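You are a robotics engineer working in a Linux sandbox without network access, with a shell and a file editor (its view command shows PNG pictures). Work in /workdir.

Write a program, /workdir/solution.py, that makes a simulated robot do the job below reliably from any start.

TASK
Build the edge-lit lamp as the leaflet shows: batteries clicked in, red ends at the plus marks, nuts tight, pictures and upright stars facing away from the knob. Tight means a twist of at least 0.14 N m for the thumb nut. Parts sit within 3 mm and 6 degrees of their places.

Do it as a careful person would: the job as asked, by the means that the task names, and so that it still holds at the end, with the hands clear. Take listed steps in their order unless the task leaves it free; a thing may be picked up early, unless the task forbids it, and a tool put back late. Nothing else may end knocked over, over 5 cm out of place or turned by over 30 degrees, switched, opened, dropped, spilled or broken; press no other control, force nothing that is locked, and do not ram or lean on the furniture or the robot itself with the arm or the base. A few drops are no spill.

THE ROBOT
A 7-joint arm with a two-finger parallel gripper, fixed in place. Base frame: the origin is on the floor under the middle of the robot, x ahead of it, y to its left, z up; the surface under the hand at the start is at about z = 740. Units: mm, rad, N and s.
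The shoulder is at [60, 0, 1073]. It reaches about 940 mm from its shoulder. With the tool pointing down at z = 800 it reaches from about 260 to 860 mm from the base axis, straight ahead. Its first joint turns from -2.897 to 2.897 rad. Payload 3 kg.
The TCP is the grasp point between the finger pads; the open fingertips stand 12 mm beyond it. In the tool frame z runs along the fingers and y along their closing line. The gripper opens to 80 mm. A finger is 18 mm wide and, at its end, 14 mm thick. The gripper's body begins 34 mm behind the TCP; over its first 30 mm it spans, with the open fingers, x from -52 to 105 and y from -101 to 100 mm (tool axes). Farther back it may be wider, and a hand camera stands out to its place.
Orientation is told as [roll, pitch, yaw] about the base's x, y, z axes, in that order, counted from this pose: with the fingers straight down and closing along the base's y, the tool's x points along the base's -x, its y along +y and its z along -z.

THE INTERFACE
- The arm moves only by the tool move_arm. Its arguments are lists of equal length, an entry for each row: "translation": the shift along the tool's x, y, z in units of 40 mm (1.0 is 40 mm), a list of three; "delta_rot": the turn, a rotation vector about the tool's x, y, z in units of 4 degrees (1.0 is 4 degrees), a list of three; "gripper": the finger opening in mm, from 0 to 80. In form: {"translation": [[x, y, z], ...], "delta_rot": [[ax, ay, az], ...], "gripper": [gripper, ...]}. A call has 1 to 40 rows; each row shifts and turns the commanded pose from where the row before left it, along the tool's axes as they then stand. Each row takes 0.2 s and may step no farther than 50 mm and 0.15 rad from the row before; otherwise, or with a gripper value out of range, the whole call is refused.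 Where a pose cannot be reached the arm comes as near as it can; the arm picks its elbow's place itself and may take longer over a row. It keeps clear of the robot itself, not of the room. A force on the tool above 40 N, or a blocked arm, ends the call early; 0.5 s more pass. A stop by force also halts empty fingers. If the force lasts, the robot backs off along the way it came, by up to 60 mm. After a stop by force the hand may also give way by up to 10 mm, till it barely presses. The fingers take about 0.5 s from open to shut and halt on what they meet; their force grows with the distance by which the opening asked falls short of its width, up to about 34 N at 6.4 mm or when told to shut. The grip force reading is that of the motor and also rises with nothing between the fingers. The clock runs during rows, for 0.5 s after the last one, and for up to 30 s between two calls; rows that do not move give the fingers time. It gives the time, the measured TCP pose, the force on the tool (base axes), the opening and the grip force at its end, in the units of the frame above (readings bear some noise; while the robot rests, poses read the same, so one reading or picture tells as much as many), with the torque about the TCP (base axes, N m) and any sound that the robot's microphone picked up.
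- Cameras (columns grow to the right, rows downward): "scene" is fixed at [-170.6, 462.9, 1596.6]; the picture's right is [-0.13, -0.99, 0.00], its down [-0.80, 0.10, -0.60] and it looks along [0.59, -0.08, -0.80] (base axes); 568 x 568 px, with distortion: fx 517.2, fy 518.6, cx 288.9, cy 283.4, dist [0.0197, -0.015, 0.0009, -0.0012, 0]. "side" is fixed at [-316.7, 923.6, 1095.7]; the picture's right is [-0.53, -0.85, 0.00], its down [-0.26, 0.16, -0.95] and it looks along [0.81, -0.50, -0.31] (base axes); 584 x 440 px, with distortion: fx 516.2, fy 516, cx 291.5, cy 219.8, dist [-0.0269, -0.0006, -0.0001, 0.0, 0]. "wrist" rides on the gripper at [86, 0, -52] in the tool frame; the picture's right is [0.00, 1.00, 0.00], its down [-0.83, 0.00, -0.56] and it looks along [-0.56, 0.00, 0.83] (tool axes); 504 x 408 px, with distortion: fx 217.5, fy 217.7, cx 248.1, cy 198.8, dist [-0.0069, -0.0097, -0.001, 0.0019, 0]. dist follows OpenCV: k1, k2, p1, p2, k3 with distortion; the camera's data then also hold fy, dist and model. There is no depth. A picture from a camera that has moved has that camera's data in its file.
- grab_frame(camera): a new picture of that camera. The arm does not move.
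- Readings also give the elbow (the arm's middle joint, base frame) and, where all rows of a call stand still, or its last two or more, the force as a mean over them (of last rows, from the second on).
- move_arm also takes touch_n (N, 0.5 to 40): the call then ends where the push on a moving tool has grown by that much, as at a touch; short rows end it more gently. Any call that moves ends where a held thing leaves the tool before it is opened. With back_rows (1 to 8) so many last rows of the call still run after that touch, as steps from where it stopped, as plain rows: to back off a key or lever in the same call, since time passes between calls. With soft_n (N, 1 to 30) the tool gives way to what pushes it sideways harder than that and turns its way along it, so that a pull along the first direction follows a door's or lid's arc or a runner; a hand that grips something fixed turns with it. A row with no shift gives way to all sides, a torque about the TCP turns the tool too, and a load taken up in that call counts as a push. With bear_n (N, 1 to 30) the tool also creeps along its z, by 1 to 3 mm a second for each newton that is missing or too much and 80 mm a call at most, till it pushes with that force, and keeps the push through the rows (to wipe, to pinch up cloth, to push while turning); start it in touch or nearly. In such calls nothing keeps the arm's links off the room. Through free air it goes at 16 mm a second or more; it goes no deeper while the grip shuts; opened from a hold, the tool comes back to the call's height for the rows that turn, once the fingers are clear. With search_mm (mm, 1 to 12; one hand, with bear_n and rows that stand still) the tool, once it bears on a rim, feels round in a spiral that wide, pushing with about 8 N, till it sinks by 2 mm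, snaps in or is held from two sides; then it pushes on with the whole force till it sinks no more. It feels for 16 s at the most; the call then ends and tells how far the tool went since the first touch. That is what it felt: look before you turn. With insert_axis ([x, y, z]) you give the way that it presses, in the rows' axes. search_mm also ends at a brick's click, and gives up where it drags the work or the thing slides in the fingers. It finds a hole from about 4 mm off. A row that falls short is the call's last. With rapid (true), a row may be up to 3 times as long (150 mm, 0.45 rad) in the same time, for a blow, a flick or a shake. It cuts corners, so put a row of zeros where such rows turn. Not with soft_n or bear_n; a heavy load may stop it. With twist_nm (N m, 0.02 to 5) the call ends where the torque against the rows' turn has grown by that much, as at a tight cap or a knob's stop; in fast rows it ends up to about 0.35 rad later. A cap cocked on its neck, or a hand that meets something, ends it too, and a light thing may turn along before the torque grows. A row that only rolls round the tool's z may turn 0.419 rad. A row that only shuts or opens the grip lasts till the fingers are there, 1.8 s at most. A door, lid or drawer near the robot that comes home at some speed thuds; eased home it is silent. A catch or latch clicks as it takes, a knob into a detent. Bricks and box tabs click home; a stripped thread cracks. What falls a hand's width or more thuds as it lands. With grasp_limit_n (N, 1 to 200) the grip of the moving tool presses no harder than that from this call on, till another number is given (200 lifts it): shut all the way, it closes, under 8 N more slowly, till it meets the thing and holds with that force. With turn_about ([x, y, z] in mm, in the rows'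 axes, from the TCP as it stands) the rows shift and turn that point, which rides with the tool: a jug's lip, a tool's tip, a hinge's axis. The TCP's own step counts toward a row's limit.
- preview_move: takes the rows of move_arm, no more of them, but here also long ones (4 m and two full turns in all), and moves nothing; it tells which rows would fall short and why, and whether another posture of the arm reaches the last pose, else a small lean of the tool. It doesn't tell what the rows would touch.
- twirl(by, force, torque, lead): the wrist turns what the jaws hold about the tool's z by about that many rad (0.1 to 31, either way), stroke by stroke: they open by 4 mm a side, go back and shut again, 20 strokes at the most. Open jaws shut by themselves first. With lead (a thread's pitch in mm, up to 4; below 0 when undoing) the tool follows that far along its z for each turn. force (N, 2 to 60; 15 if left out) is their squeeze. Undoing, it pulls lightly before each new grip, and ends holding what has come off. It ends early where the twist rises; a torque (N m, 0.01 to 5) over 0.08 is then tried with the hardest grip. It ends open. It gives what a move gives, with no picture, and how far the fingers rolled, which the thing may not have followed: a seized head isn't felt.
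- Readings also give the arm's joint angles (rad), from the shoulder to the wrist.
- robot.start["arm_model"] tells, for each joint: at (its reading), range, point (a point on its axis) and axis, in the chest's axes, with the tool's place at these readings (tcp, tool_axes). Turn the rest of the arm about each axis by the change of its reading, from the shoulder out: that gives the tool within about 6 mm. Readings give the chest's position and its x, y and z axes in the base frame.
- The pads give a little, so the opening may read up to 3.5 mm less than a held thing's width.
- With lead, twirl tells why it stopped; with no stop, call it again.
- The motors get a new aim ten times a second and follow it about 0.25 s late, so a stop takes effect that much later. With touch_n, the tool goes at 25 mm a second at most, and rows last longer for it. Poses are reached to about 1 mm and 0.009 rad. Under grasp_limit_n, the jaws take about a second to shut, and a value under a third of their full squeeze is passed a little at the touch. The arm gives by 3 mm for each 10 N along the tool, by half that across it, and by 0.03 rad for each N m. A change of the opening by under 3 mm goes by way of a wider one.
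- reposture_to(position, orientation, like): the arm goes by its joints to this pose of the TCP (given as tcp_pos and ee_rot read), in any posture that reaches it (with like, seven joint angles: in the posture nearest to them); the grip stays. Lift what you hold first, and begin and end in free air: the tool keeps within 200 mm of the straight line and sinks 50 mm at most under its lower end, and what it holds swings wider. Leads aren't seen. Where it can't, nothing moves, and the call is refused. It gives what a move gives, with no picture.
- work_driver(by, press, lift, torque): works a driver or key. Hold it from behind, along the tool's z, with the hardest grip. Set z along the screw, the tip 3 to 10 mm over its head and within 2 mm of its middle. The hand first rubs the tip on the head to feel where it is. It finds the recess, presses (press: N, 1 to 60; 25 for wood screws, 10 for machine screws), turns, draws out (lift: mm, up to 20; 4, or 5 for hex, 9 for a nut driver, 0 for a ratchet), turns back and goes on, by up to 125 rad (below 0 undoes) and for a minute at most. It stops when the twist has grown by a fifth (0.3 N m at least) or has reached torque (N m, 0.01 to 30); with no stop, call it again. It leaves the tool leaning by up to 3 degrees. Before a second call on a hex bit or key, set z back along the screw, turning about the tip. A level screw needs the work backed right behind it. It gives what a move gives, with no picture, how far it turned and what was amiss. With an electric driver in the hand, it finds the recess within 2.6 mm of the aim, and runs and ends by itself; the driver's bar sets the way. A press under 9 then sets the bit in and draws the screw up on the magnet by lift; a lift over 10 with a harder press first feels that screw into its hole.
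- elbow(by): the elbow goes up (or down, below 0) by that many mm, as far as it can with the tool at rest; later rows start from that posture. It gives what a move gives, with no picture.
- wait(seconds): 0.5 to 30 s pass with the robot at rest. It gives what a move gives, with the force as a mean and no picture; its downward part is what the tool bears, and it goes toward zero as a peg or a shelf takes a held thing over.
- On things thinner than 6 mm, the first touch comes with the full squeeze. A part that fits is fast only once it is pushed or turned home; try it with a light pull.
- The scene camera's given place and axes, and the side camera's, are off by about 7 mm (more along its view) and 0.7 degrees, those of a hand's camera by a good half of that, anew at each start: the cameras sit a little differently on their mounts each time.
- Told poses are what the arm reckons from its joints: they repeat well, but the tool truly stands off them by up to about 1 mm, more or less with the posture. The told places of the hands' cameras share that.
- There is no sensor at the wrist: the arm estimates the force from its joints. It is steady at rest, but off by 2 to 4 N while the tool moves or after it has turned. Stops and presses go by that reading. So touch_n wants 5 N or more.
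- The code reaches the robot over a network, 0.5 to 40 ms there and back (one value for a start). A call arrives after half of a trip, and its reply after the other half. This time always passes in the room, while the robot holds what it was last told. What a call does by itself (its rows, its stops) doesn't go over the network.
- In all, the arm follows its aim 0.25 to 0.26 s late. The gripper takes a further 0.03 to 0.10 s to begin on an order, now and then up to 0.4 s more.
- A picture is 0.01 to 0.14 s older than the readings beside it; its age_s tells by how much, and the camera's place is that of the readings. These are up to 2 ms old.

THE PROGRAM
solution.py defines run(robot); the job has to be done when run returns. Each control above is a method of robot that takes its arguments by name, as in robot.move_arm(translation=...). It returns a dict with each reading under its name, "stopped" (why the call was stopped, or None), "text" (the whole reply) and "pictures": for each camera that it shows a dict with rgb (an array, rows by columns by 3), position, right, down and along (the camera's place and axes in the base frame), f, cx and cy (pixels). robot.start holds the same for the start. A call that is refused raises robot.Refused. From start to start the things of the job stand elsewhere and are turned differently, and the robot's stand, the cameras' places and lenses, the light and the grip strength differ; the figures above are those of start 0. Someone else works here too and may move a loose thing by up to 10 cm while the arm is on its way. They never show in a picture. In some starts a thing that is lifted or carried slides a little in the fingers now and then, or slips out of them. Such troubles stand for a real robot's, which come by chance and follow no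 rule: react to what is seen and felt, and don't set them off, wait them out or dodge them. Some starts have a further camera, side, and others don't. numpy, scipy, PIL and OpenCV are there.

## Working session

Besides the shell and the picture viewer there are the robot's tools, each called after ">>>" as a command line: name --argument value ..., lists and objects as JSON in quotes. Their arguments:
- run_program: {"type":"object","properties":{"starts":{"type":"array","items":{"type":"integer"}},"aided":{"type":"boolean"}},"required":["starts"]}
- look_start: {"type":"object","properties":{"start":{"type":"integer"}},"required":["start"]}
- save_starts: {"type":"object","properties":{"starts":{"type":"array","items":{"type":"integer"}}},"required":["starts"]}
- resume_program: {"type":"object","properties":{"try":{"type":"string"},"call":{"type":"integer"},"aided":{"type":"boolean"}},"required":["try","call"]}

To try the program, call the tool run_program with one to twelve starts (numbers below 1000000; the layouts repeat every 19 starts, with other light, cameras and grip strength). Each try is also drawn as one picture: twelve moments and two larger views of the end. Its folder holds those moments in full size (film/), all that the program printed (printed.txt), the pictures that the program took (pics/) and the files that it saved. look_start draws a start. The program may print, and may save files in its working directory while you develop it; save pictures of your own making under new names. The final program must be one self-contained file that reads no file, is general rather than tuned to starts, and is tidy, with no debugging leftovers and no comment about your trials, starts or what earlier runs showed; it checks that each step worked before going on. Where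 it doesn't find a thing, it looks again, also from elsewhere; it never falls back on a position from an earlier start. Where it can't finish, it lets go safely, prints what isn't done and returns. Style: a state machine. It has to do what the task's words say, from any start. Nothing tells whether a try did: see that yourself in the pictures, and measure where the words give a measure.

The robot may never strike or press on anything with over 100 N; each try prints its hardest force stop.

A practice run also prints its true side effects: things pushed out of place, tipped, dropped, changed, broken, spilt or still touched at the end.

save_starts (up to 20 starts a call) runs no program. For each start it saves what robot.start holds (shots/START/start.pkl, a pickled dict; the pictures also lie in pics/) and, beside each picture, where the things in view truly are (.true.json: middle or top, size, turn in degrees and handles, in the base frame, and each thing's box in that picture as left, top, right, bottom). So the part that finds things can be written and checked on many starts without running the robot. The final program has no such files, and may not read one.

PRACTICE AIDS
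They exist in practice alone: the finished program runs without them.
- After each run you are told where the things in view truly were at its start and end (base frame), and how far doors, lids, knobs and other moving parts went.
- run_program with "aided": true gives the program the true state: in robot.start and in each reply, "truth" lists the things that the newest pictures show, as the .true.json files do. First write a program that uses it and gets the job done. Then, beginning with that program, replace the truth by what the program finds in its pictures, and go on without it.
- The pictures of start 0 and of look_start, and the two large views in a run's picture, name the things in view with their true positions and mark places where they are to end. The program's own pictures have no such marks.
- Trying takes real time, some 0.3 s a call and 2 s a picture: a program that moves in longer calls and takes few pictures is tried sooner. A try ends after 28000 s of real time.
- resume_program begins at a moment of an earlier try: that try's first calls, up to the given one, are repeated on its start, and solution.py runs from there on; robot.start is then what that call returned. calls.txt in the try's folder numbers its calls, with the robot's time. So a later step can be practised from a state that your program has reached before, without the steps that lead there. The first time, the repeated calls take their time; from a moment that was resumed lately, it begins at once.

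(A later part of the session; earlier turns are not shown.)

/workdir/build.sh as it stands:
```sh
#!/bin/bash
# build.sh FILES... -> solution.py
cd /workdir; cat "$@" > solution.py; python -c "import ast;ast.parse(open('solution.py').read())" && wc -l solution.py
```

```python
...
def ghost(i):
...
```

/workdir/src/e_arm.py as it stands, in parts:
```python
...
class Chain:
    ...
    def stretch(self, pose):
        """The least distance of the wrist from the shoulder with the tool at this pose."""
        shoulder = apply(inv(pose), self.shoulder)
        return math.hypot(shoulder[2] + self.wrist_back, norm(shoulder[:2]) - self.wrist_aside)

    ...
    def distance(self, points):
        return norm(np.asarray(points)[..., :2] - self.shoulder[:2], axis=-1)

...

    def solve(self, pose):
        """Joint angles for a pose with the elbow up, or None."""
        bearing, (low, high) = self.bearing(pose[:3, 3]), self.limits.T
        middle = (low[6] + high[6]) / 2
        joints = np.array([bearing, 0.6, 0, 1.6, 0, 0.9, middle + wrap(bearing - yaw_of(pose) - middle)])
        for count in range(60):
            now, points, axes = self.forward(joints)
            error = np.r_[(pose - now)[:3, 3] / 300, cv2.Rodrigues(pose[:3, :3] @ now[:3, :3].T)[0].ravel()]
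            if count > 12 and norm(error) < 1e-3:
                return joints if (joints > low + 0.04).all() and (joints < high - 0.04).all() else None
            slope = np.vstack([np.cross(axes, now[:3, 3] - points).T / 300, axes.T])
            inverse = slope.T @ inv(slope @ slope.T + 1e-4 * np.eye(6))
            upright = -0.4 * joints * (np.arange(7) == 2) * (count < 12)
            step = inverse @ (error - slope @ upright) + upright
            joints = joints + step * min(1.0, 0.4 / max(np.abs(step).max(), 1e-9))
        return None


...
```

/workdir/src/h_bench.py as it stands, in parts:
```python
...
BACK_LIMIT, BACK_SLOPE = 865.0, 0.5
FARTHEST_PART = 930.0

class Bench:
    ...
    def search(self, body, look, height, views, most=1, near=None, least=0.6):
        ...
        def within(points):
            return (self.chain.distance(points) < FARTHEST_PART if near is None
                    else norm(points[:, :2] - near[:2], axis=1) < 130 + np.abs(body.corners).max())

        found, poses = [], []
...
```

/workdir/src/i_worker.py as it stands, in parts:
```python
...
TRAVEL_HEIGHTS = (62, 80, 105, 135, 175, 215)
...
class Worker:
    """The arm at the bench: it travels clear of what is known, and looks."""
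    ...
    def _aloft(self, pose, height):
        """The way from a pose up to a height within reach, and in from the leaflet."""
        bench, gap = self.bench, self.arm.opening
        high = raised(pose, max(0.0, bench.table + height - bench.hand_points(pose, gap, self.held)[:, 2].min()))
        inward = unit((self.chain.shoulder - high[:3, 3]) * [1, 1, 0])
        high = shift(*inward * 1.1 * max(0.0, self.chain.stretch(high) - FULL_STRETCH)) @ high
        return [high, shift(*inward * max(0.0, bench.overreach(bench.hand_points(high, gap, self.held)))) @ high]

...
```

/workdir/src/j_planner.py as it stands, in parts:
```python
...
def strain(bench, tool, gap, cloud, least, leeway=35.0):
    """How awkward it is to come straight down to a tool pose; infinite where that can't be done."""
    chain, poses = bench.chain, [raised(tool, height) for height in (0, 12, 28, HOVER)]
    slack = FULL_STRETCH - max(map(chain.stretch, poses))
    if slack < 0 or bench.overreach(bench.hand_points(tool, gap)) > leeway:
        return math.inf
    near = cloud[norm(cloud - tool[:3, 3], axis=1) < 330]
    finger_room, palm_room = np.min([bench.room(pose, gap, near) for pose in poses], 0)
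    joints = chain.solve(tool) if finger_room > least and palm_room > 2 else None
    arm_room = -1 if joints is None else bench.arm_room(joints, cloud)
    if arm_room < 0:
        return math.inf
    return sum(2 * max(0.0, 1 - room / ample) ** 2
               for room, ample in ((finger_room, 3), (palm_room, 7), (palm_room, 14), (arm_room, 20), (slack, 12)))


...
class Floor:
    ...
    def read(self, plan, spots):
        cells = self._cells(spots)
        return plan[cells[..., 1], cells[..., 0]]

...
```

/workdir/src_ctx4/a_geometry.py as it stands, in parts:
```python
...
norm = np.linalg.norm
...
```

```bash
cd /workdir; cat src/l_job.py; cat dev/hooks.py
```

```text
# ---------------------------------------------------------------------------- the job

# Rounds of pictures: the distance from the shoulder, and bearings from where the fixed camera looks.
SURVEY_ROUNDS = ((600, (-0.33, 0.1, 0.53)), (470, (-0.35, 0.0, 0.35, 0.7)), (730, (-0.25, 0.0, 0.3, 0.7)))
RACK_PULLS = (28, 45, 65, 90, 120, 150)
STEPS_BEFORE_PANELS = len(ROWS) + len(CLIPS)
# Limits for each of the leaflet's steps.
MOST_SETBACKS, MOST_CHOICES = 8, 25


class State(Enum):
    SURVEY = auto()
    CHOOSE = auto()
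    PLACE_BASE = auto()
    PULL_RACK = auto()
    PULL_DECK = auto()
    PICK = auto()
    PARK = auto()
    FIT = auto()
    TIGHTEN = auto()
    VERIFY = auto()
    PRESS = auto()
    REGRIP_NUT = auto()
    RECOVER = auto()
    SEARCH = auto()
    RETURN_RACK = auto()
    FINISH = auto()
    GIVE_UP = auto()


class Job:
    """The state machine. Each state is a method that does its work and names the next state."""

    def __init__(self, robot):
        self.hand, self.refused = Handler(robot), robot.Refused
        self.bench, self.floor = self.hand.bench, None
        self.plan, self.seat, self.sought, self.rack_home = None, None, None, None
        # Steps whose part is in the lamp but may not be home, was felt to be home, or is a nut not yet tight.
        self.doubtful, self.felt, self.slack = set(), set(), set()
        self.reached, self.setbacks, self.choices = 0, 0, 0

    @property
    def step(self):
        """The first of the leaflet's steps that isn't done, or None."""
        undone = {*range(len(STEPS))} - {*self.bench.fitted} | self.doubtful | self.slack
        return min(undone, default=None)

    def run(self, state=State.SURVEY):
        while state:
            try:
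                note('STATE', state.name); state is State.CHOOSE and dump(self)
                state = getattr(self, state.name.lower())()
            except (Setback, self.refused) as trouble:
                print(f"{state.name}: {trouble}"); note('SETBACK', trouble)
                self.setbacks += 1
                if state is State.GIVE_UP:
                    return
                state = State.RECOVER if self.setbacks <= MOST_SETBACKS else State.GIVE_UP

    def survey(self):
        hand, bench, views = self.hand, self.bench, []
        scene = View(hand.arm.picture("scene"))
        middle = hand.chain.bearing(scene.ground(scene.centre, bench.table)[0])
        for distance, bearings in SURVEY_ROUNDS:
            first = not views
            views += hand.sweep(middle + np.array(bearings), distance)
            if self.floor is None and not self._find_stations(views):
                continue
            bench.find_parts(views, only_missing=not first)
            self.floor = Floor(bench, views)
            note('found', [(p.name, p.pose[:3, 3].round().tolist()) for p in bench.loose], bench.table, six(MOUNT, hand.mount))
            if not any(bench.missing(name) for name in bench.kinds):
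                return State.CHOOSE
        if self.floor is None:
            raise Setback("the base and the rack were not both found")
        if self.step not in (None, *bench.fitted) and not bench.named(STEPS[self.step][0]):
            self.setbacks += MOST_SETBACKS // 2
            raise Setback(f"no {STEPS[self.step][0]} was found")
        return State.CHOOSE

    def _find_stations(self, views):
        """Finds the base, the rack and the mat, and calibrates the camera on the base."""
        hand, bench = self.hand, self.bench
        bases = bench.search(bench.base, BASE_LOOK, bench.table + PLATE_HEIGHT, views)
        if not (bases and bench.find_rack(views)):
            return False
        bench.base.pose = bases[0]
        hand.calibrate()
        for view in views:
            view.pose = view.tool @ hand.mount
        bench.find_rack(views)
        self.rack_home = bench.rack.pose
        bench.mat.pose = next(iter(bench.search(bench.mat, MAT_LOOK, bench.table, views, least=0.66)), None)
        return True

    def choose(self):
        bench, step = self.bench, self.step
        if step is None:
            return State.RETURN_RACK
        if step > self.reached:
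            self.reached, self.setbacks, self.choices = step, 0, 0
        self.choices += 1
        if self.choices > MOST_CHOICES:
            return State.GIVE_UP
        self.sought, self.seat = bench.fitted.get(step), None
        if step in self.doubtful:
            return State.PRESS
        if step in self.slack:
            return State.REGRIP_NUT
        name = STEPS[step][0]
        if not bench.named(name):
            return State.SURVEY
        self.sought = bench.named(name)[0]
        if step <= STEPS_BEFORE_PANELS and self.floor.base_margin() < (-10 if bench.fitted else 0):
            return State.PLACE_BASE
        if self._plan_step():
            return State.PICK
        return State.PULL_DECK if name == "deck" else State.PULL_RACK

    def _plan_step(self):
        """Plans to fit the next part, or else to bring it where it is easier to take; false if neither can be done."""
        bench, (name, seat) = self.bench, STEPS[self.step]
        parts = bench.named(name)
        self.plan = best_plan(bench, parts, [bench.base.pose @ seat @ parts[0].release @ flip for flip in parts[0].flips])
        if self.plan:
            self.seat = inv(bench.base.pose) @ self.plan.goal
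            return True
        return name not in (*RACK_SLOTS, "deck") and self._plan_parking(parts)

    def _plan_parking(self, parts, shunned=()):
        """Plans to put one of the parts where it is out of the way and easy to take; false if none can be taken."""
        plans = [best_plan(self.bench, [part], self.floor.parking(part, shunned), direct=False) for part in parts]
        self.plan, self.seat = min(filter(None, plans), key=lambda plan: plan.cost, default=None), None
        return self.plan is not None

    def _clear_away(self, parts, shunned):
        if not self._plan_parking(parts, shunned):
            raise Setback(f"the {parts[0].name} is in the way and can't be reached")
        return State.PICK

    def place_base(self):
        bench, self.sought = self.bench, self.bench.base
        way, blocking = self.floor.base_way()
        note(' base way', six(way[0], way[-1]), [p.name for p in blocking])
        if blocking:
            return self._clear_away(blocking, [bench.base.at(pose) for pose in way])
        plan = best_plan(bench, [bench.base], way[-1:])
        if plan is None:
            raise Setback("no post of the base can be reached")
        self.hand.slide_base(plan, way)
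        self.hand.look_at_lamp()
        return State.CHOOSE

    def _helps(self, rack_pose):
        """Whether the next part could be taken with the rack at another pose."""
        now = self.bench.rack.pose
        self.bench.move_rack(rack_pose)
        possible = self._plan_step()
        self.bench.move_rack(now)
        return possible

    def pull_rack(self):
        bench, rack = self.bench, self.bench.filled_rack()
        pulled = -apply(inv(self.rack_home), rack.pose[:3, 3])[1]
        distance = next((distance for distance in RACK_PULLS if pulled + distance < RACK_PULLS[-1] + 10
                         and self._helps(rack.pose @ shift(y=6 - distance))), None)
        if distance is None or not bench.named("green pane"):
            raise Setback(f"the {STEPS[self.step][0]} can't be reached")
        way = [rack.at(rack.pose @ shift(y=-y)) for y in np.linspace(10, distance + 5, 6)]
        blocking = [body for body in bench.bodies(bench.rack, *bench.racked())
                    if min(moved.distance(apply(body.pose, body.points)) for moved in way) < 2]
        note(' pull', distance, [p.name for p in blocking])
        if any(body not in bench.loose for body in blocking):
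            raise Setback(f"the {blocking[0].name} is in the rack's way")
        if blocking:
            return self._clear_away(blocking, way)
        self.sought, self.seat = bench.rack, None
        bench.move_rack(self.hand.push(bench.rack, BEHIND_GREEN_PANE, -distance))
        self.hand.look_at_rack()
        return State.CHOOSE

    def pull_deck(self):
        deck = self.bench.named("deck")[0]
        if norm((deck.pose - self.bench.battens.pose)[:2, 3]) > 40:
            raise Setback("the deck can't be reached")
        deck.pose = self.hand.push(deck, BEYOND_DECK_SLOT, -35)
        self.bench.find_parts([self.hand.view_of(deck.pose[:3, 3], distance=320.0)])
        note(' deck at', [six(self.bench.battens.pose, d.pose) for d in self.bench.named("deck")])
        return State.CHOOSE

    def pick(self):
        g = self.plan.grip; note('STEP', self.step, self.plan.part.name, 'PARK' * (self.seat is None), 'cost', round(self.plan.cost, 1), 'grip', g.hold[:3, 3].round(), g.hold[:3, 2], round(g.hold[0, 0], 1), 'skew', offset(g.hold, g.pick)[3:].round(1))
        self.sought = self.plan.part
        self.hand.take(self.plan)
        self.doubtful &= {*self.bench.fitted}
        return State.PARK if self.seat is None else State.FIT

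    def park(self):
        self.hand.put_down(self.plan.goal)
        return State.CHOOSE

    def fit(self):
        hand, part = self.hand, self.plan.part
        hand.align(self.seat)
        if part.name == "battery":
            short = 0.0 if hand.click_in(self.seat) else math.inf
        else:
            short = hand.lower(self.seat)
        if short > max(SEAT_TOLERANCE, 0.3 * part.depth):
            raise Setback(f"the {part.name} did not go in")
        if part.name == "nut":
            self._enter(part, doubtful=False)
            return State.TIGHTEN
        hand.let_go()
        self._enter(part, doubtful=short > SEAT_TOLERANCE)
        return State.VERIFY

    def _seated(self, part):
        """The part of this step as it lies in its seat, turned the way it was to be let go."""
        seat = STEPS[self.step][1]
        return part.at(self.bench.base.pose @ flat(*seat[:3, 3], yaw_of(self.seat)))

    def _enter(self, part, doubtful):
        """Notes that the part of this step is in the lamp."""
        step = self.step
        self.bench.fitted[step] = self._seated(part)
        if doubtful:
            self.doubtful.add(step)
        if part.name == "nut":
            self.slack.add(step)

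    def tighten(self):
        step, rolled = self.step, self.hand.tighten()
        note(' rolled', round(rolled, 1))
        self.slack.remove(step)
        if rolled < 0.85 * THREAD_ANGLE:
            self.doubtful.add(step)
        self.hand.let_go()
        return State.VERIFY

    def verify(self):
        """Looks whether the newest part sits in its place, and whether the others that lie open still do."""
        bench, view = self.bench, self.hand.look_at_lamp()
        newest, deck = next(reversed(bench.fitted)), bench.lamp()
        for step, part in bench.fitted.items():
            covered = deck is not bench.base and part.pose[2, 3] < deck.pose[2, 3] and not part.name.endswith("pane")
            if step == newest or not (covered or step in self.felt):
                seen = self.hand.shows_in_place(part, view)
                if not seen and (seen is not None or step == newest):
                    self.doubtful.add(step)
        return State.CHOOSE

    def press(self):
        """Presses a doubtful part home and feels its height. What stays proud is taken up again."""
        bench, step = self.bench, self.step
        part = bench.fitted[step]
        proud = self.hand.press(part)
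        note(' PROUD', part.name, proud)
        if proud is not None and proud < -3:
            bench.remove(part)
            self.doubtful.remove(step)
            self.slack.discard(step)
            raise Setback(f"the {part.name} is not in its place")
        if proud is None or proud < SEAT_TOLERANCE + 0.5:
            self.doubtful.remove(step)
            self.felt.add(step)
            return State.CHOOSE
        if part.name == "nut":
            self.slack.add(step)
            return State.REGRIP_NUT
        self.plan, self.seat = best_plan(bench, [part], [part.pose]), inv(bench.base.pose) @ part.pose @ part.release
        if self.plan is None:
            raise Setback(f"the {part.name} does not sit in its place")
        self.plan.grip = self.plan.grip.higher(proud)
        return State.PICK

    def regrip_nut(self):
        bench, step = self.bench, self.step
        nut = bench.fitted[step]
        plan = best_plan(bench, [nut], [nut.pose])
        if plan is None:
            raise Setback("the nut can't be reached")
        self.doubtful.add(step)
        self.hand.grasp(plan)
        return State.TIGHTEN

    def recover(self):
        hand = self.hand
        if not hand.held:
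            hand.let_go()
            return State.SURVEY if self.floor is None else State.SEARCH
        hand.go(raised(hand.arm.aim, hand.held.depth + 10), speed=40)
        if self.seat is not None and self.setbacks % 3 == 0:
            self.plan.goal, self.seat = self.plan.part.pose, None
        if self.seat is None:
            return State.PARK
        hand.look_at_lamp()
        return State.FIT

    def search(self):
        """Looks for the thing last gone for: where it lay and, if it was lost on the way, where it was to go."""
        hand, bench, thing = self.hand, self.bench, self.sought
        if thing in (None, bench.base, *bench.fitted.values()) or self.step in bench.fitted:
            hand.look_at_lamp()
        elif thing is bench.rack or thing.name in RACK_SLOTS:
            view = hand.look_at_rack()
            if thing is not bench.rack and bench.missing(thing.name):
                sheet = thing.at(bench.slot(thing.name))
                bench.loose += [sheet] if hand.shows_in_place(sheet, view) else []
        else:
            bench.find_parts([hand.view_of(thing.pose[:3, 3], distance=300.0)])
        if thing and thing.name in bench.kinds and bench.missing(thing.name):
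            view = hand.look_at_lamp()
            if self.seat is not None and hand.shows_in_place(self._seated(thing), view):
                self._enter(thing, doubtful=True)
            bench.find_parts([view], only_missing=True)
        return State.CHOOSE

    def return_rack(self):
        bench = self.bench
        distance = -apply(inv(self.rack_home), bench.rack.pose[:3, 3])[1]
        if distance < 35:
            return State.FINISH
        self.sought = bench.rack
        bench.move_rack(self.hand.push(bench.rack, BEFORE_RACK_STEP, distance))
        self.hand.look_at_rack()
        return State.RETURN_RACK

    def finish(self):
        self.hand.stand_clear()
        print("The lamp is built.")

    def give_up(self):
        first = len(STEPS) if self.step is None else self.step
        print("Not done:", ", ".join(name for name, _ in STEPS[first:]) or "putting the rack back")
        if self.hand.held:
            self.hand.put_down(self.plan.part.pose)
        else:
            self.hand.let_go()
        self.hand.stand_clear()


def run(robot):
    Job(robot).run()


# ---- development hooks (not part of the final program)
import pickle, time, sys
np.set_printoptions(precision=2, suppress=True, linewidth=200)
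class Logged:
    """counts calls, logs them"""
    def __init__(s, robot): s.r = robot; s.n = 0; s.start = robot.start; s.Refused = robot.Refused; s.log = open('log.txt', 'w'); s.t = 0; s.truth = None
    def __getattr__(s, k):
        f = getattr(s.r, k)
        def g(**kw):
            o = f(**kw); s.n += 1; s.t = o.get('t', s.t)
            if s.t > 3000: raise SystemExit('dev time cap')
            if k == 'twirl' or 'heard' in o['text']: s.log.write('   RAW ' + repr({a: b for a, b in o.items() if a not in ('text', 'pictures', 'tcp_pos', 'ee_rot', 'joint angles', 'elbow', 'chest position', 'chest axes', 'truth')})[:700] + '\n')
            if o.get('truth'): s.truth = o['truth']
            if k != 'grab_frame':
                extra = [l for l in o['text'].split('\n') if not l.startswith(('t:', 'tcp', 'ee_', 'contact', 'wrist_t', 'finger_g', 'grasp_f', 'joint a', 'elbow', 'chest', 'joints allow', 'mean force'))]
                opts = {a: b for a, b in kw.items() if a not in ('translation', 'delta_rot', 'gripper', 'position', 'orientation', 'like')}
                s.log.write(f"  {s.n} t{s.t} {k[:4]} {len(kw.get('gripper', []))} {opts} {o['tcp_pos']} {o['ee_rot']} F{o['contact_force']} T{o['wrist_torque']} g{o['finger_gap']}/{o['grasp_force']} {' | '.join(extra)[:260]}\n"); s.log.flush()
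            return o
        return g
LOG = None
def note(*a):
    LOG.log.write(' '.join(str(x) for x in a) + '\n'); LOG.log.flush()
_pic = Worker.picture
def _picture(self):
    p = dict(self.arm.picture('wrist')); p['tcp'] = self.arm.pose[:3, 3].copy(); p['gap'] = self.arm.gap; p['mount'] = self.mount
    p['bodies'] = [(b.name, b.pose) for b in self.bench.bodies()]; p['held'] = self.held and (self.held.name, self.held.pose); p['table'] = self.bench.table
    p['truth'] = LOG.truth
    pickle.dump(p, open(f'v{LOG.n:04d}.pkl', 'wb')); note(f'  {LOG.n} picture')
    return View(p, p['tcp'], p['gap'], self.mount)
Worker.picture = _picture
def six(a, b): return (offset(a, b) * [1, 1, 1, 1e3, 1e3, 1e3]).round(1)
def dump(job):
    w = job.hand; B = w.bench; F = job.floor
    pickle.dump(dict(mount=w.mount, table=B.table, aim=w.arm.aim, opening=w.arm.opening, fixed=[b.pose for b in (B.base, B.rack, B.mat, B.battens)], loose=[(p.name, p.pose) for p in B.loose],
        fitted={i: (p.name, p.pose) for i, p in B.fitted.items()}, floor=(F.corner, F.strange), home=job.rack_home, sets=(job.doubtful, job.felt, job.slack)), open(f's{LOG.n:04d}.pkl', 'wb')); note('  state', LOG.n)
def restore_bench(B, s):
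    B.table = s['table']; B.base.pose, B.rack.pose, B.mat.pose, B.battens.pose = s['fixed']; B.loose = [B.kinds[n].at(p) for n, p in s['loose']]; B.fitted = {i: B.kinds[n].at(p) for i, (n, p) in s['fitted'].items()}
    F = Floor.__new__(Floor); F.bench = B; F.corner, F.strange = s['floor']; st = np.arange(0, 1400, CELL); F.spots = F.corner + st + 1j * st[:, None]; return F
def restore(job, f):
    s = pickle.load(open(f, 'rb')); w = job.hand; w.mount, w.arm.aim, w.arm.opening, job.rack_home = s['mount'], s['aim'], s['opening'], s['home']; job.floor = restore_bench(job.bench, s); job.doubtful, job.felt, job.slack = s.get('sets', (set(), set(), set()))
def run(robot):
    global LOG
    LOG = Logged(robot); job = Job(LOG)
    import glob
    if robot.start['t'] > 0:
        for f in sorted(glob.glob('/workdir/runs/*/s0*.pkl'), reverse=True):
            if norm(pickle.load(open(f, 'rb'))['aim'][:3, 3] - robot.start['tcp_pos']) < 2.2 and f' t{robot.start["t"]} ' in open(f[:-9] + 'log.txt').read():
                LOG.n = int(f[-8:-4]); restore(job, f); note('restored', f); return job.run(State.CHOOSE)
        raise SystemExit('no state')
    job.run()
```

```bash
cd /workdir; cat dev/ghost.py; cat dev/f5.py; cat dev/f4.py; cat dev/sum.sh; cat dev/st.py; cat dev/dv.py
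```

```text
# runs the real Job on a kinematic ghost arm, from saved surveys
exec(open('/workdir/dev/p1.py').read().split("def simulate")[0])
def dump(j): pass
OUT=[]
def note(*a):
    if a[0]=='STEP':
        if a[3] or a[5]>2.5 or a[2]=='pink pane': OUT.append(f"{'park-' if a[3] else ''}{a[2]}({a[5]}{' %s %.1f'%(a[7][[0,2]],a[8][0]) if 'pane' in a[2] and 'panel' not in a[2] else ''})")
        G.ctx=a[2]
    elif a[0]=='SETBACK': OUT.append('!'+str(a[1]).upper())
    elif a[0]==' base way' and not a[2]: OUT.append(f'base{a[1][[0,1,5]].round()}')
    elif a[0]==' pull': OUT.append(f'rack{a[1]}{a[2]}')
    elif a[0]==' deck at': OUT.append('pulldeck')
    elif a[0]=='STATE': G.state=a[1]
def print(*a,**k): OUT.append(' '.join(map(str,a))) if not ':' in str(a[0]) or 'Not' in a[0] else 0
class G: state=ctx=''; seen=set(); t=0
def flag(s):
    k=(s.split('=')[0],G.state,G.ctx)
    if k not in G.seen: G.seen.add(k); OUT.append(f'[{G.state[:4]} {G.ctx}: {s}]')
class Robot:
    class Refused(Exception): pass
    def __init__(s,i): s.start=load(f'/workdir/shots/{i}/start.pkl')
def ghost(i):
    OUT.clear(); G.seen=set(); t0=time.time(); job=Job(Robot(i)); h=job.hand; a=h.arm; B=job.bench
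    if i<12 and i!=7: job.floor=restore_bench(B,load(sorted(glob.glob(f'/workdir/runs/012_start{i+19}/s0*.pkl'))[0]))
    else:
        B0,F=bench_of(i); B.__dict__.update({k:v for k,v in B0.__dict__.items() if k!='chain'}); F.bench=B; job.floor=F
    job.rack_home=B.rack.pose; im0=draw(B,job.floor); a.opening=0
    def check(p,target):
        s=CH.stretch(p)-FULL_STRETCH
        if s>3: flag(f'stretch={s:.0f}')
        cl=B.cloud(target,*[B.battens]*(G.ctx=='deck')); cl=cl[norm(cl-p[:3,3],axis=1)<300]
        f,m=B.room(p,a.gap,cl)
        if f<-1 and G.state not in('PULL_RACK','RETURN_RACK','PULL_DECK'): flag(f'finger={f:.1f}')
        if m<1 and G.state not in('PULL_RACK','RETURN_RACK','PLACE_BASE'): flag(f'palm={m:.1f}')
    def rows(poses,**o):
        if 'grasp_limit_n' in o: a.gap=(19 if G.state=='PLACE_BASE' else job.plan.grip.width-1) if a.opening==0 else a.opening
        elif not h.held and G.state not in('PLACE_BASE','TIGHTEN'): a.gap=a.opening
        for p in poses[::-3]: check(p,B.base if G.state=='PLACE_BASE' else job.plan and job.plan.part if G.state!='FIT' or h.held else None)
        a.aim=a.pose=poses[-1]; a.stopped=None; a.heard='snap'; j=CH.solve(a.pose); a.joints=a.joints if j is None else j; return True
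    def swing(goal,j):
        r=h._way_room(a.joints,j,B.cloud())
        if r<8: flag(f'way={r:.0f}')
        a.aim=a.pose=goal; a.joints=j; a.stopped=None; return True
    def feel(step,**o):
        if G.state in('FIT','PARK') and G.ctx not in('pink pane','green pane'): step=step+(4 if G.ctx=='battery' and G.state=='FIT' else 2.5)*UP
        a.move(shift(*step)@a.aim); return True
    def twirl(**o):
        cl=B.cloud(B.fitted[job.step]); r=min(B.room(a.pose@turn(z=q),30,cl)[1] for q in turns(24))
        if r<5: flag(f'twirl={r:.0f}')
        a.stopped='torque asked'; return 37
    a._rows,a.swing,a.feel,a.twirl=rows,swing,feel,twirl
    h.picture=lambda:None; h.sight=lambda b,v:True; h.sight_held=lambda v:None; h.shows_in_place=lambda p,v:True; B.find_parts=lambda *a,**k:None
    def survey(): OUT.append('SURVEY'); return State.GIVE_UP
    job.survey=survey
    def recover(): return None
    job.recover=recover
    job.run(State.CHOOSE)
    sys.stdout.write(f'{i}: '+' '.join(OUT)+f' {time.time()-t0:.0f}s\n'); sys.stdout.flush()
    im=np.ascontiguousarray(np.hstack([im0,draw(B,job.floor)])); cv2.putText(im,str(i),(5,20),0,.7,(255,0,0),2); return im
if __name__=='__main__':
    from multiprocessing import Pool
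    L=[int(a) for a in sys.argv[1:]] or range(19)
    out(Pool(2).map(ghost,L,1)[:6],2)
exec(open('/workdir/dev/dv.py').read())
ims=[]
for i in (13,14,15,16,18,3):
    t=[t for t in truth(i) if t['name']=='slotted deck'][0]; P=flat(*t['centre'][:2],760,math.radians(t['yaw'])); k=KINDS['deck']
    vs=[View(c,c['tcp'],c['gap']) for c in map(load,pics(f'007_start{i}' if i>3 else '012_start22')[:3])]
    print(i,'knob r',round(CH.distance(apply(P,(*KNOB,26)))),end=' ')
    for v in vs:
        for sc,p in k.look.matches(v,760,lambda P:CH.distance(P)<930,2):
            q,sh,db=measure(k.at(p),[v],[]); print(six(P,p)[[0,1,5]].round(),round(sc,2),round(sh,2),end='; ')
        print('|',end=' ')
    print()
    v=max(vs,key=lambda v:v.shows(v.project(apply(P,k.points))).mean()); ims.append(img(v,1))
out(ims)
# survey check on all saved survey pictures against the truth
exec(open('/workdir/dev/dv.py').read())
from multiprocessing import Pool
NAMES={'battery':'battery','nut':'thumb nut','deck':'slotted deck',**{t+' bar':t+' light bar' for t in ROWS}}
def one(d):
    i=int(d.split('start')[1])%19; T=truth(i); B=Bench(CH); st=sorted(glob.glob(f'/workdir/runs/{d}/s0*.pkl')); t0=time.time()
    m=load(st[0])['mount'] if st else None
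    fs=pics(d)[:3]
    if len(fs)<3: return ''
    vs=[]
    for f in fs:
        c=load(f); vs.append(View(c,c['tcp'],c['gap'],MOUNT if m is None else m))
    b=B.search(B.base,BASE_LOOK,751,vs)
    if not b or not B.find_rack(vs): return f'{d} NO STATION {len(b)}'
    B.base.pose=b[0]; B.mat.pose=next(iter(B.search(B.mat,MAT_LOOK,740,vs,least=.66)),None); B.find_parts(vs); o=[] if B.mat.pose is not None else ['nomat']
    tol=6 if st else 14
    e=norm(B.rack.pose[:2,3]-[t for t in T if t['name']=='star panel'][0]['centre'][:2])
    if e>tol: o.append(f'rack off {e:.0f}')
    for k,n in NAMES.items():
        ts=[t['centre'] for t in T if t['name']==n]; ps=[p.pose[:3,3] for p in B.named(k)]
        if B.missing(k): o.append(f'miss {k}')
        for p in ps:
            e=min(norm(p[:2]-t[:2]) for t in ts)
            if e>tol and (k!='nut' or len(ts)==4): o.append(f'{k} off {e:.0f}')
            if k=='battery' and p[2]>749: o.append(f'batt z{p[2]:.0f}')
    return f'{d} {o} {time.time()-t0:.0f}s' if o else ''
if __name__=='__main__':
    D=[os.path.basename(d) for a in sys.argv[1:] for d in sorted(glob.glob('/workdir/runs/'+a))]
    print(len(D),*filter(None,Pool(2).map(one,D,1)),sep='\n')
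#!/bin/bash
/workdir/dev/lg.sh "$@" | grep -v '^found' | grep -v RAW | grep -v GRIP | grep -v '^ state' | grep -v '^\(t:\|tcp\|ee_\|joint\|elbow\|chest\|contact\|wrist_\|finger\|grasp\|strokes\)' | sed 's/ {touch_n:8.0}//; s/\] \[[-0-9.,]*\] F/] F/' | tr '\n' ';' | sed 's/STEP/\nSTEP/g; s/\[ */[/g; s/ *\]/]/g; s/; /;/g'
# per-step one-liners: held measure, entry, short, seated
import sys,re,glob
for d in sys.argv[1:]:
  for f in sorted(glob.glob(f'/workdir/runs/{d}/log.txt')):
    o=[]; 
    for l in open(f):
        w=re.sub(r'[\[\]]',' ',l).split()
        if not w: continue
        if w[0]=='STEP': o.append('|'+''.join(x[0] for x in w[2:w.index('cost')] )); k=0
        elif w[0] in('held','slid') and k<2:
            v=[float(x) for x in w[1:]]
            if w[0]=='slid' or abs(v[0])>1.5 or abs(v[2])>1.5 or abs(v[4])>20: o.append(f'{w[0][0]}({v[0]:.0f},{v[2]:.0f},{v[4]:.0f};{v[6]})')
            k+=1
        elif w[0]=='short' and abs(float(w[1]))>1.2: o.append('sh'+w[1]); k=9
        elif w[0]=='SETBACK': o.append('!')
    print(f.split('/')[3][4:], re.sub(r'( sh[-0-9.]+| !){6,}',' !!!',' '.join(o)))
import sys,glob,time,os; sys.path[:0]=['/workdir','/workdir/dev']
for f in sorted(glob.glob('/workdir/src/[a-z]_*.py')): exec(compile(open(f).read(),f,'exec'))
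from geo import load,save,tile,gam
from tr import truth
np.set_printoptions(precision=2,suppress=True,linewidth=200)
KINDS=make_kinds(); CH=Chain(load('/workdir/shots/0/start.pkl'))
def pics(d): return sorted(glob.glob(f'/workdir/runs/{d}/v*.pkl'))
def V(f,mount=None):
    if isinstance(f,tuple): f=f'/workdir/runs/{f[0]}/v{f[1]:04d}.pkl'
    c=load(f); v=View(c,c['tcp'],c['gap'],c['mount'] if mount is None else mount); v.c=c; b=Bench(CH)
    known={'base':b.base,'rack':b.rack,'mat':b.mat,'battens':b.battens,**KINDS}
    v.bodies=[known[n].at(p) for n,p in c['bodies']]
    v.held=c['held'] and KINDS[c['held'][0]].at(v.tool@c['held'][1]); return v
def img(v,s=1.5,bodies=(),g=.75,crop=None,lab=''):
    im=cv2.resize(gam(np.clip(v.rgb*190,0,255),g),None,fx=s,fy=s,interpolation=cv2.INTER_CUBIC)
    for b in bodies:
        e=Edges(v,b,[o for o in [*v.bodies,v.held] if o and o.name!=b.name],2)
        if not len(e.points): continue
        T=inv(v.pose)@b.pose
        for p,m in zip(v.pixels(apply(T,e.points)),e.misfit(T)): cv2.circle(im,tuple(int(x) for x in((p+.5)*s*16-8)),10,(0,255,0) if abs(m)<.6 else (255,0,0),-1,cv2.LINE_AA,4)
    if crop: im=im[int(crop[1]*s):int(crop[3]*s),int(crop[0]*s):int(crop[2]*s)]
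    im=np.ascontiguousarray(im); cv2.putText(im,lab,(3,14),0,.5,(255,255,0),1); return im
def out(ims,n=3,f='a'): save(f'/workdir/pics/{f}.png',tile(ims,n))
def six(a,b): return offset(a,b)*[1,1,1,1e3,1e3,1e3]
def note(*a): pass
exec((lambda s:s[s.index('def restore_bench'):s.index('def restore(')])(open('/workdir/dev/hooks.py').read()))
```

View /workdir/pics/b.png

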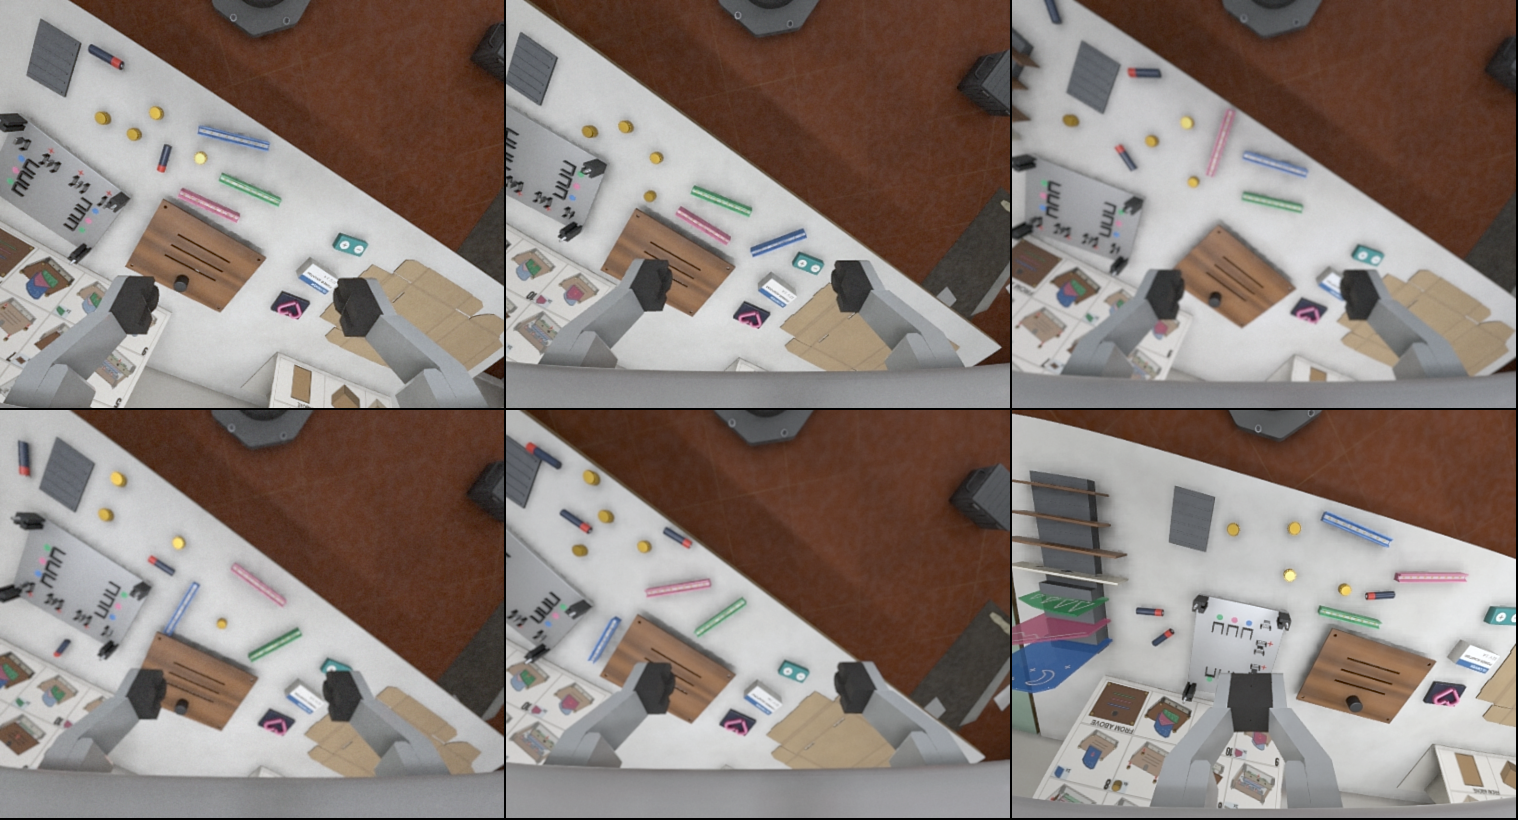

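```bash
cd /workdir; python - <<'E'
import re
s=open('src/h_bench.py').read()
s=s.replace("FARTHEST_PART = 930.0","NEAREST_PART, FARTHEST_PART = 250.0, 930.0")
s=s.replace("""            return (self.chain.distance(points) < FARTHEST_PART if near is None
                    else norm(points[:, :2] - near[:2], axis=1) < 130 + np.abs(body.corners).max())
""","""            if near is not None:
                return norm(points[:, :2] - near[:2], axis=1) < 130 + np.abs(body.corners).max()
            return (self.chain.distance(points) > NEAREST_PART) & (self.chain.distance(points) < FARTHEST_PART)
""")
open('src/h_bench.py','w').write(s)
E
cat dev/p1.py | head -50
cat > dev/g3.py <<'E'
src=open('/workdir/dev/ghost.py').read().split("if __name__")[0]
exec(src)
_t=Worker.travel
def tr(self,goal):
    try: _t(self,goal)
    except Setback:
        sys.stdout.write(f'goal {goal[:3,3]} z {goal[:3,2]} x {goal[:3,0]} stretch {CH.stretch(goal)} solve {CH.solve(goal)}\n')
        for h in TRAVEL_HEIGHTS:
            b=self._aloft(goal,h); sys.stdout.write(f'{h} {b[1][:3,3]} {CH.stretch(b[1]):.1f} {CH.solve(b[1])}\n')
        sys.stdout.write(str(CH.limits)+'\n')
        raise
Worker.travel=tr
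ghost(int(sys.argv[1]))
E
python dev/g3.py 5
```

```text
# offline planning through a whole job, from saved surveys
exec(open('/workdir/dev/dv.py').read())
def bench_of(i):
    d=glob.glob(f'/workdir/runs/007_start{i}')
    cs=[load(f) for f in pics(f'007_start{i}')[:3]] if d and i!=4 else [load(f'/workdir/runs/006_start{i}/s{k}.pkl') for k in range(3)]
    vs=[View(c,c['tcp'],c['gap']) for c in cs]; B=Bench(CH); T=truth(i)
    g=lambda n,z:[flat(*t['centre'][:2],z or t['centre'][2],math.radians(t['yaw'])) for t in T if t['name']==n]
    B.base.pose=g('lamp base',751)[0]; B.move_rack(g('star panel',746)[0])
    m=B.search(B.mat,MAT_LOOK,740,vs,least=.66); B.mat.pose=m[0] if m else None
    K=B.kinds; B.loose+=[K['deck'].at(g('slotted deck',760)[0])]+[K['battery'].at(p) for p in g('battery',0)]+[K[t+' bar'].at(g(t+' light bar',740)[0]) for t in ROWS]; B.battens.pose=B.named('deck')[0].pose
    B.loose+=[K['nut'].at(p) for p in B.search(K['nut'],NUT_LOOK,740,vs,4)]
    return B,Floor(B,vs)
def draw(B,F,way=()):
    im=np.repeat((255-F.strange*120)[...,None],3,2).astype(np.uint8); im=cv2.resize(im,None,fx=2.5,fy=2.5,interpolation=0)
    px=lambda p:np.rint(np.c_[((in_plan(p)-F.corner)/2).real,((in_plan(p)-F.corner)/2).imag]).astype(np.int32)
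    for b,c in [(b,(0,0,200)) for b in B.bodies()]+[(B.base.at(w),(255,0,0)) for w in way[-1:]]: cv2.polylines(im,[cv2.convexHull(px(apply(b.pose,b.corners)))],True,c,1)
    cv2.circle(im,tuple(px([CH.shoulder])[0].tolist()),394,(0,160,0),1); return im[::-1][150:570,90:560]
def simulate(i):
    B,F=bench_of(i); o=[f'{i}: nuts{len(B.named("nut"))}']; t=time.time(); im=draw(B,F)
    def fetch(parts,sh=()):
        pl=[best_plan(B,[p],F.parking(p,sh),False) for p in parts]; p=min(filter(None,pl),key=lambda p:p.cost,default=None)
        if not p: o.append('CANTFETCH-'+parts[0].name); return False
        p.part.pose=p.goal; o.append(f'park-{p.part.name}({p.cost:.1f})'); return True
    try:
        for k in range(8):
            if F.base_is_placed(): break
            way,bl=F.base_way()
            if k==0: im=draw(B,F,way)
            if bl:
                if not fetch(bl,way): break
            else:
                p=best_plan(B,[B.base],way[-1:]); o.append(f'base{six(way[0],way[-1])[[0,1,5]].round()}'+(f'({p.cost:.1f})' if p else 'NOGRIP')); B.move_lamp(way[-1])
    except Setback as e: o.append(str(e).upper())
    for s,(n,seat) in enumerate(STEPS):
        for k in range(4):
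            parts=B.named(n)
            if not parts: p=None; break
            p=best_plan(B,parts,[B.base.pose@seat@f for f in parts[0].flips])
            if p: break
            try:
                if n in RACK_SLOTS:
                    d=max(25,132-apply(inv(B.rack.pose),CH.shoulder)[1]-PANE_REACH); best_push(B,B.rack,BEHIND_GREEN_PANE); B.move_rack(B.rack.pose@shift(y=-d)); o.append(f'rack{d:.0f}')
                elif n=='deck': best_push(B,parts[0],BEYOND_DECK_SLOT); parts[0].pose=parts[0].pose@shift(y=-35); o.append('pulldeck')
                elif not fetch(parts): break
            except Setback as e: o.append(str(e).upper()); break
        if not p: o.append('NOPLAN-'+n)
        elif p.cost>2.5: o.append(f'{n}({p.cost:.1f})')
        if parts:
            q=p.part if p else parts[0]; B.loose.remove(q); B.fitted[s]=q.at(B.base.pose@seat)
    print(' '.join(o),f'{time.time()-t:.0f}s',flush=True); im=np.ascontiguousarray(im); cv2.putText(im,str(i),(5,20),0,.7,(255,0,0),2); return im
goal [459.56 354.32 794.74] z [ 0.22  0.38 -0.9 ] x [0.45 0.78 0.43] stretch 390.0739894773115 solve [ 0.28  0.54  0.39  2.48 -0.02 -0.24 -3.59]
62 [459.56 354.32 821.74] 382.2 None
80 [459.56 354.32 839.74] 377.9 None
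105 [459.56 354.32 864.74] 373.3 None
135 [459.56 354.32 894.74] 370.0 None
175 [459.56 354.32 934.74] 369.2 None
215 [459.56 354.32 974.74] 372.8 None
[[-2.86  2.86]
 [-1.73  1.73]
 [-2.86  2.86]
 [ 0.1   3.04]
 [-2.86  2.86]
 [-0.58  3.12]
 [-3.65  2.08]]
5: park-nut(0.0) park-pink bar(0.0) base[-28. -14.   0.] battery(6.7) park-nut(1.8) !A PLACE IS OUT OF REACH 12s
```

```bash
cd /workdir; python - <<'E'
s=open('src/e_arm.py').read()
s=s.replace('''    def solve(self, pose):
        """Joint angles for a pose with the elbow up, or None."""''','''    def solve(self, pose, margin=0.04):
        """Joint angles for a pose with the elbow up and a margin to their limits, or None."""''')
s=s.replace("(joints > low + 0.04).all() and (joints < high - 0.04).all()","(joints > low + margin).all() and (joints < high - margin).all()")
open('src/e_arm.py','w').write(s)
s=open('src/j_planner.py').read()
s=s.replace("joints = chain.solve(tool) if finger_room","joints = chain.solve(tool, 0.16) if finger_room")
open('src/j_planner.py','w').write(s)
E
time python dev/ghost.py 2>&1 | sort -n
```

```text
0: battery(4.6) rack28[] pink pane(0.6 [ 21. 109.] -0.3) The lamp is built. 14s
1: park-nut(0.2) park-battery(0.0) park-battery(1.8) base[-20. -70. 300.] star panel(3.9) pink pane(2.4 [-48.  60.] 0.8) The lamp is built. 19s
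2: park-blue bar(0.0) base[-14. -52. 200.] rack28[] battery(5.2) pink pane(0.6 [ 21. 109.] -0.3) The lamp is built. 15s
3: park-nut(0.1) park-battery(0.2) base[ -106.    -3. -1200.] pulldeck pulldeck pink pane(1.0 [ 21. 109.] 0.0) The lamp is built. 16s
4: battery(3.7) pink pane(0.6 [ 21. 109.] -0.3) [FIT green pane: way=-2] The lamp is built. 16s
5: park-nut(0.0) park-pink bar(0.0) base[-28. -14.   0.] battery(6.7) park-nut(1.9) [PARK nut: way=1] rack45[] pink pane(0.6 [ 21. 109.] -0.3) green pane(2.7 [-50.  74.] 0.8) The lamp is built. 18s
6: base[ -17.  -39. -100.] star panel(3.9) park-nut(0.8) pink pane(3.1 [-48.  60.] 0.8) [FIT pink pane: palm=-0.0] green pane(2.7 [-50.  74.] 0.8) The lamp is built. 16s
7: !THERE IS NO PLACE WITHIN REACH FOR THE BASE 6s
8: park-pink bar(0.3) base[-26. -30. 200.] park-battery(5.5) [PICK battery: finger=-4.0] park-nut(1.5) pink pane(0.6 [ 21. 109.] -0.3) The lamp is built. 20s
9: base[-36.  -5.   0.] park-nut(1.9) pink pane(3.0 [-48.  60.] 0.8) [FIT pink pane: palm=-0.0] The lamp is built. 14s
10: park-battery(0.0) park-pink bar(0.1) park-nut(0.6) base[   5. -103.  400.] battery(3.0) star panel(3.9) park-nut(1.4) park-nut(2.5) pink pane(2.7 [-48.  60.] 0.8) The lamp is built. 23s
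11: base[-50.   5.   0.] battery(5.6) [VERI nut: way=5] pink pane(0.6 [ 21. 109.] -0.3) The lamp is built. 20s
12: base[-23. -21. 300.] park-nut(1.4) rack65[] pink pane(0.6 [ 21. 109.] -0.3) green pane(4.3 [-55.  77.] 0.6) [FIT green pane: way=4] The lamp is built. 19s
13: park-nut(0.1) park-nut(0.1) base[-19.  61. 200.] battery(3.1) [FIT battery: finger=-1.4] [FIT star panel: way=6] rack90[] pink pane(1.0 [ 21. 109.] 0.0) green pane(4.4 [-55.  77.] 0.6) [FIT green pane: way=-2] The lamp is built. 22s
14: park-nut(0.0) park-nut(0.0) park-nut(0.1) base[ -76.  -95. 1400.] battery(6.9) pulldeck park-nut(1.4) rack65[] pink pane(1.0 [ 21. 109.] 0.0) green pane(4.3 [-55.  77.] 0.6) The lamp is built. 21s
15: park-nut(0.0) park-battery(0.0) park-nut(0.1) base[ -46. -107.    0.] pulldeck pulldeck rack45[] pink pane(0.6 [ 21. 109.] -0.3) The lamp is built. 18s
16: park-battery(1.0) base[-28. -28. 200.] battery(4.1) pulldeck pink pane(1.8 [ 21. 109.] 0.0) The lamp is built. 14s
17: park-battery(0.0) park-nut(0.1) park-battery(1.0) base[  97.  -15. -100.] [FIT long panel: way=1] star panel(5.5) rack45[] pink pane(3.2 [ 23. 114.] 0.3) !THE GREEN PANE CAN'T BE REACHED 29s
18: park-nut(0.0) park-nut(0.0) park-nut(0.0) park-nut(0.1) park-blue bar(1.7) park-battery(3.2) base[ -37. -154. 1400.] battery(3.7) [FIT battery: finger=-1.6] pulldeck rack28[] pink pane(0.6 [ 21. 109.] -0.3) green pane(2.7 [-50.  74.] 0.8) The lamp is built. 48s
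real	3m20.304s
user	5m56.022s
sys	0m9.628s
```

```bash
cd /workdir; ./build.sh src/[a-z]_*.py dev/hooks.py
```

```text
2054 solution.py
```

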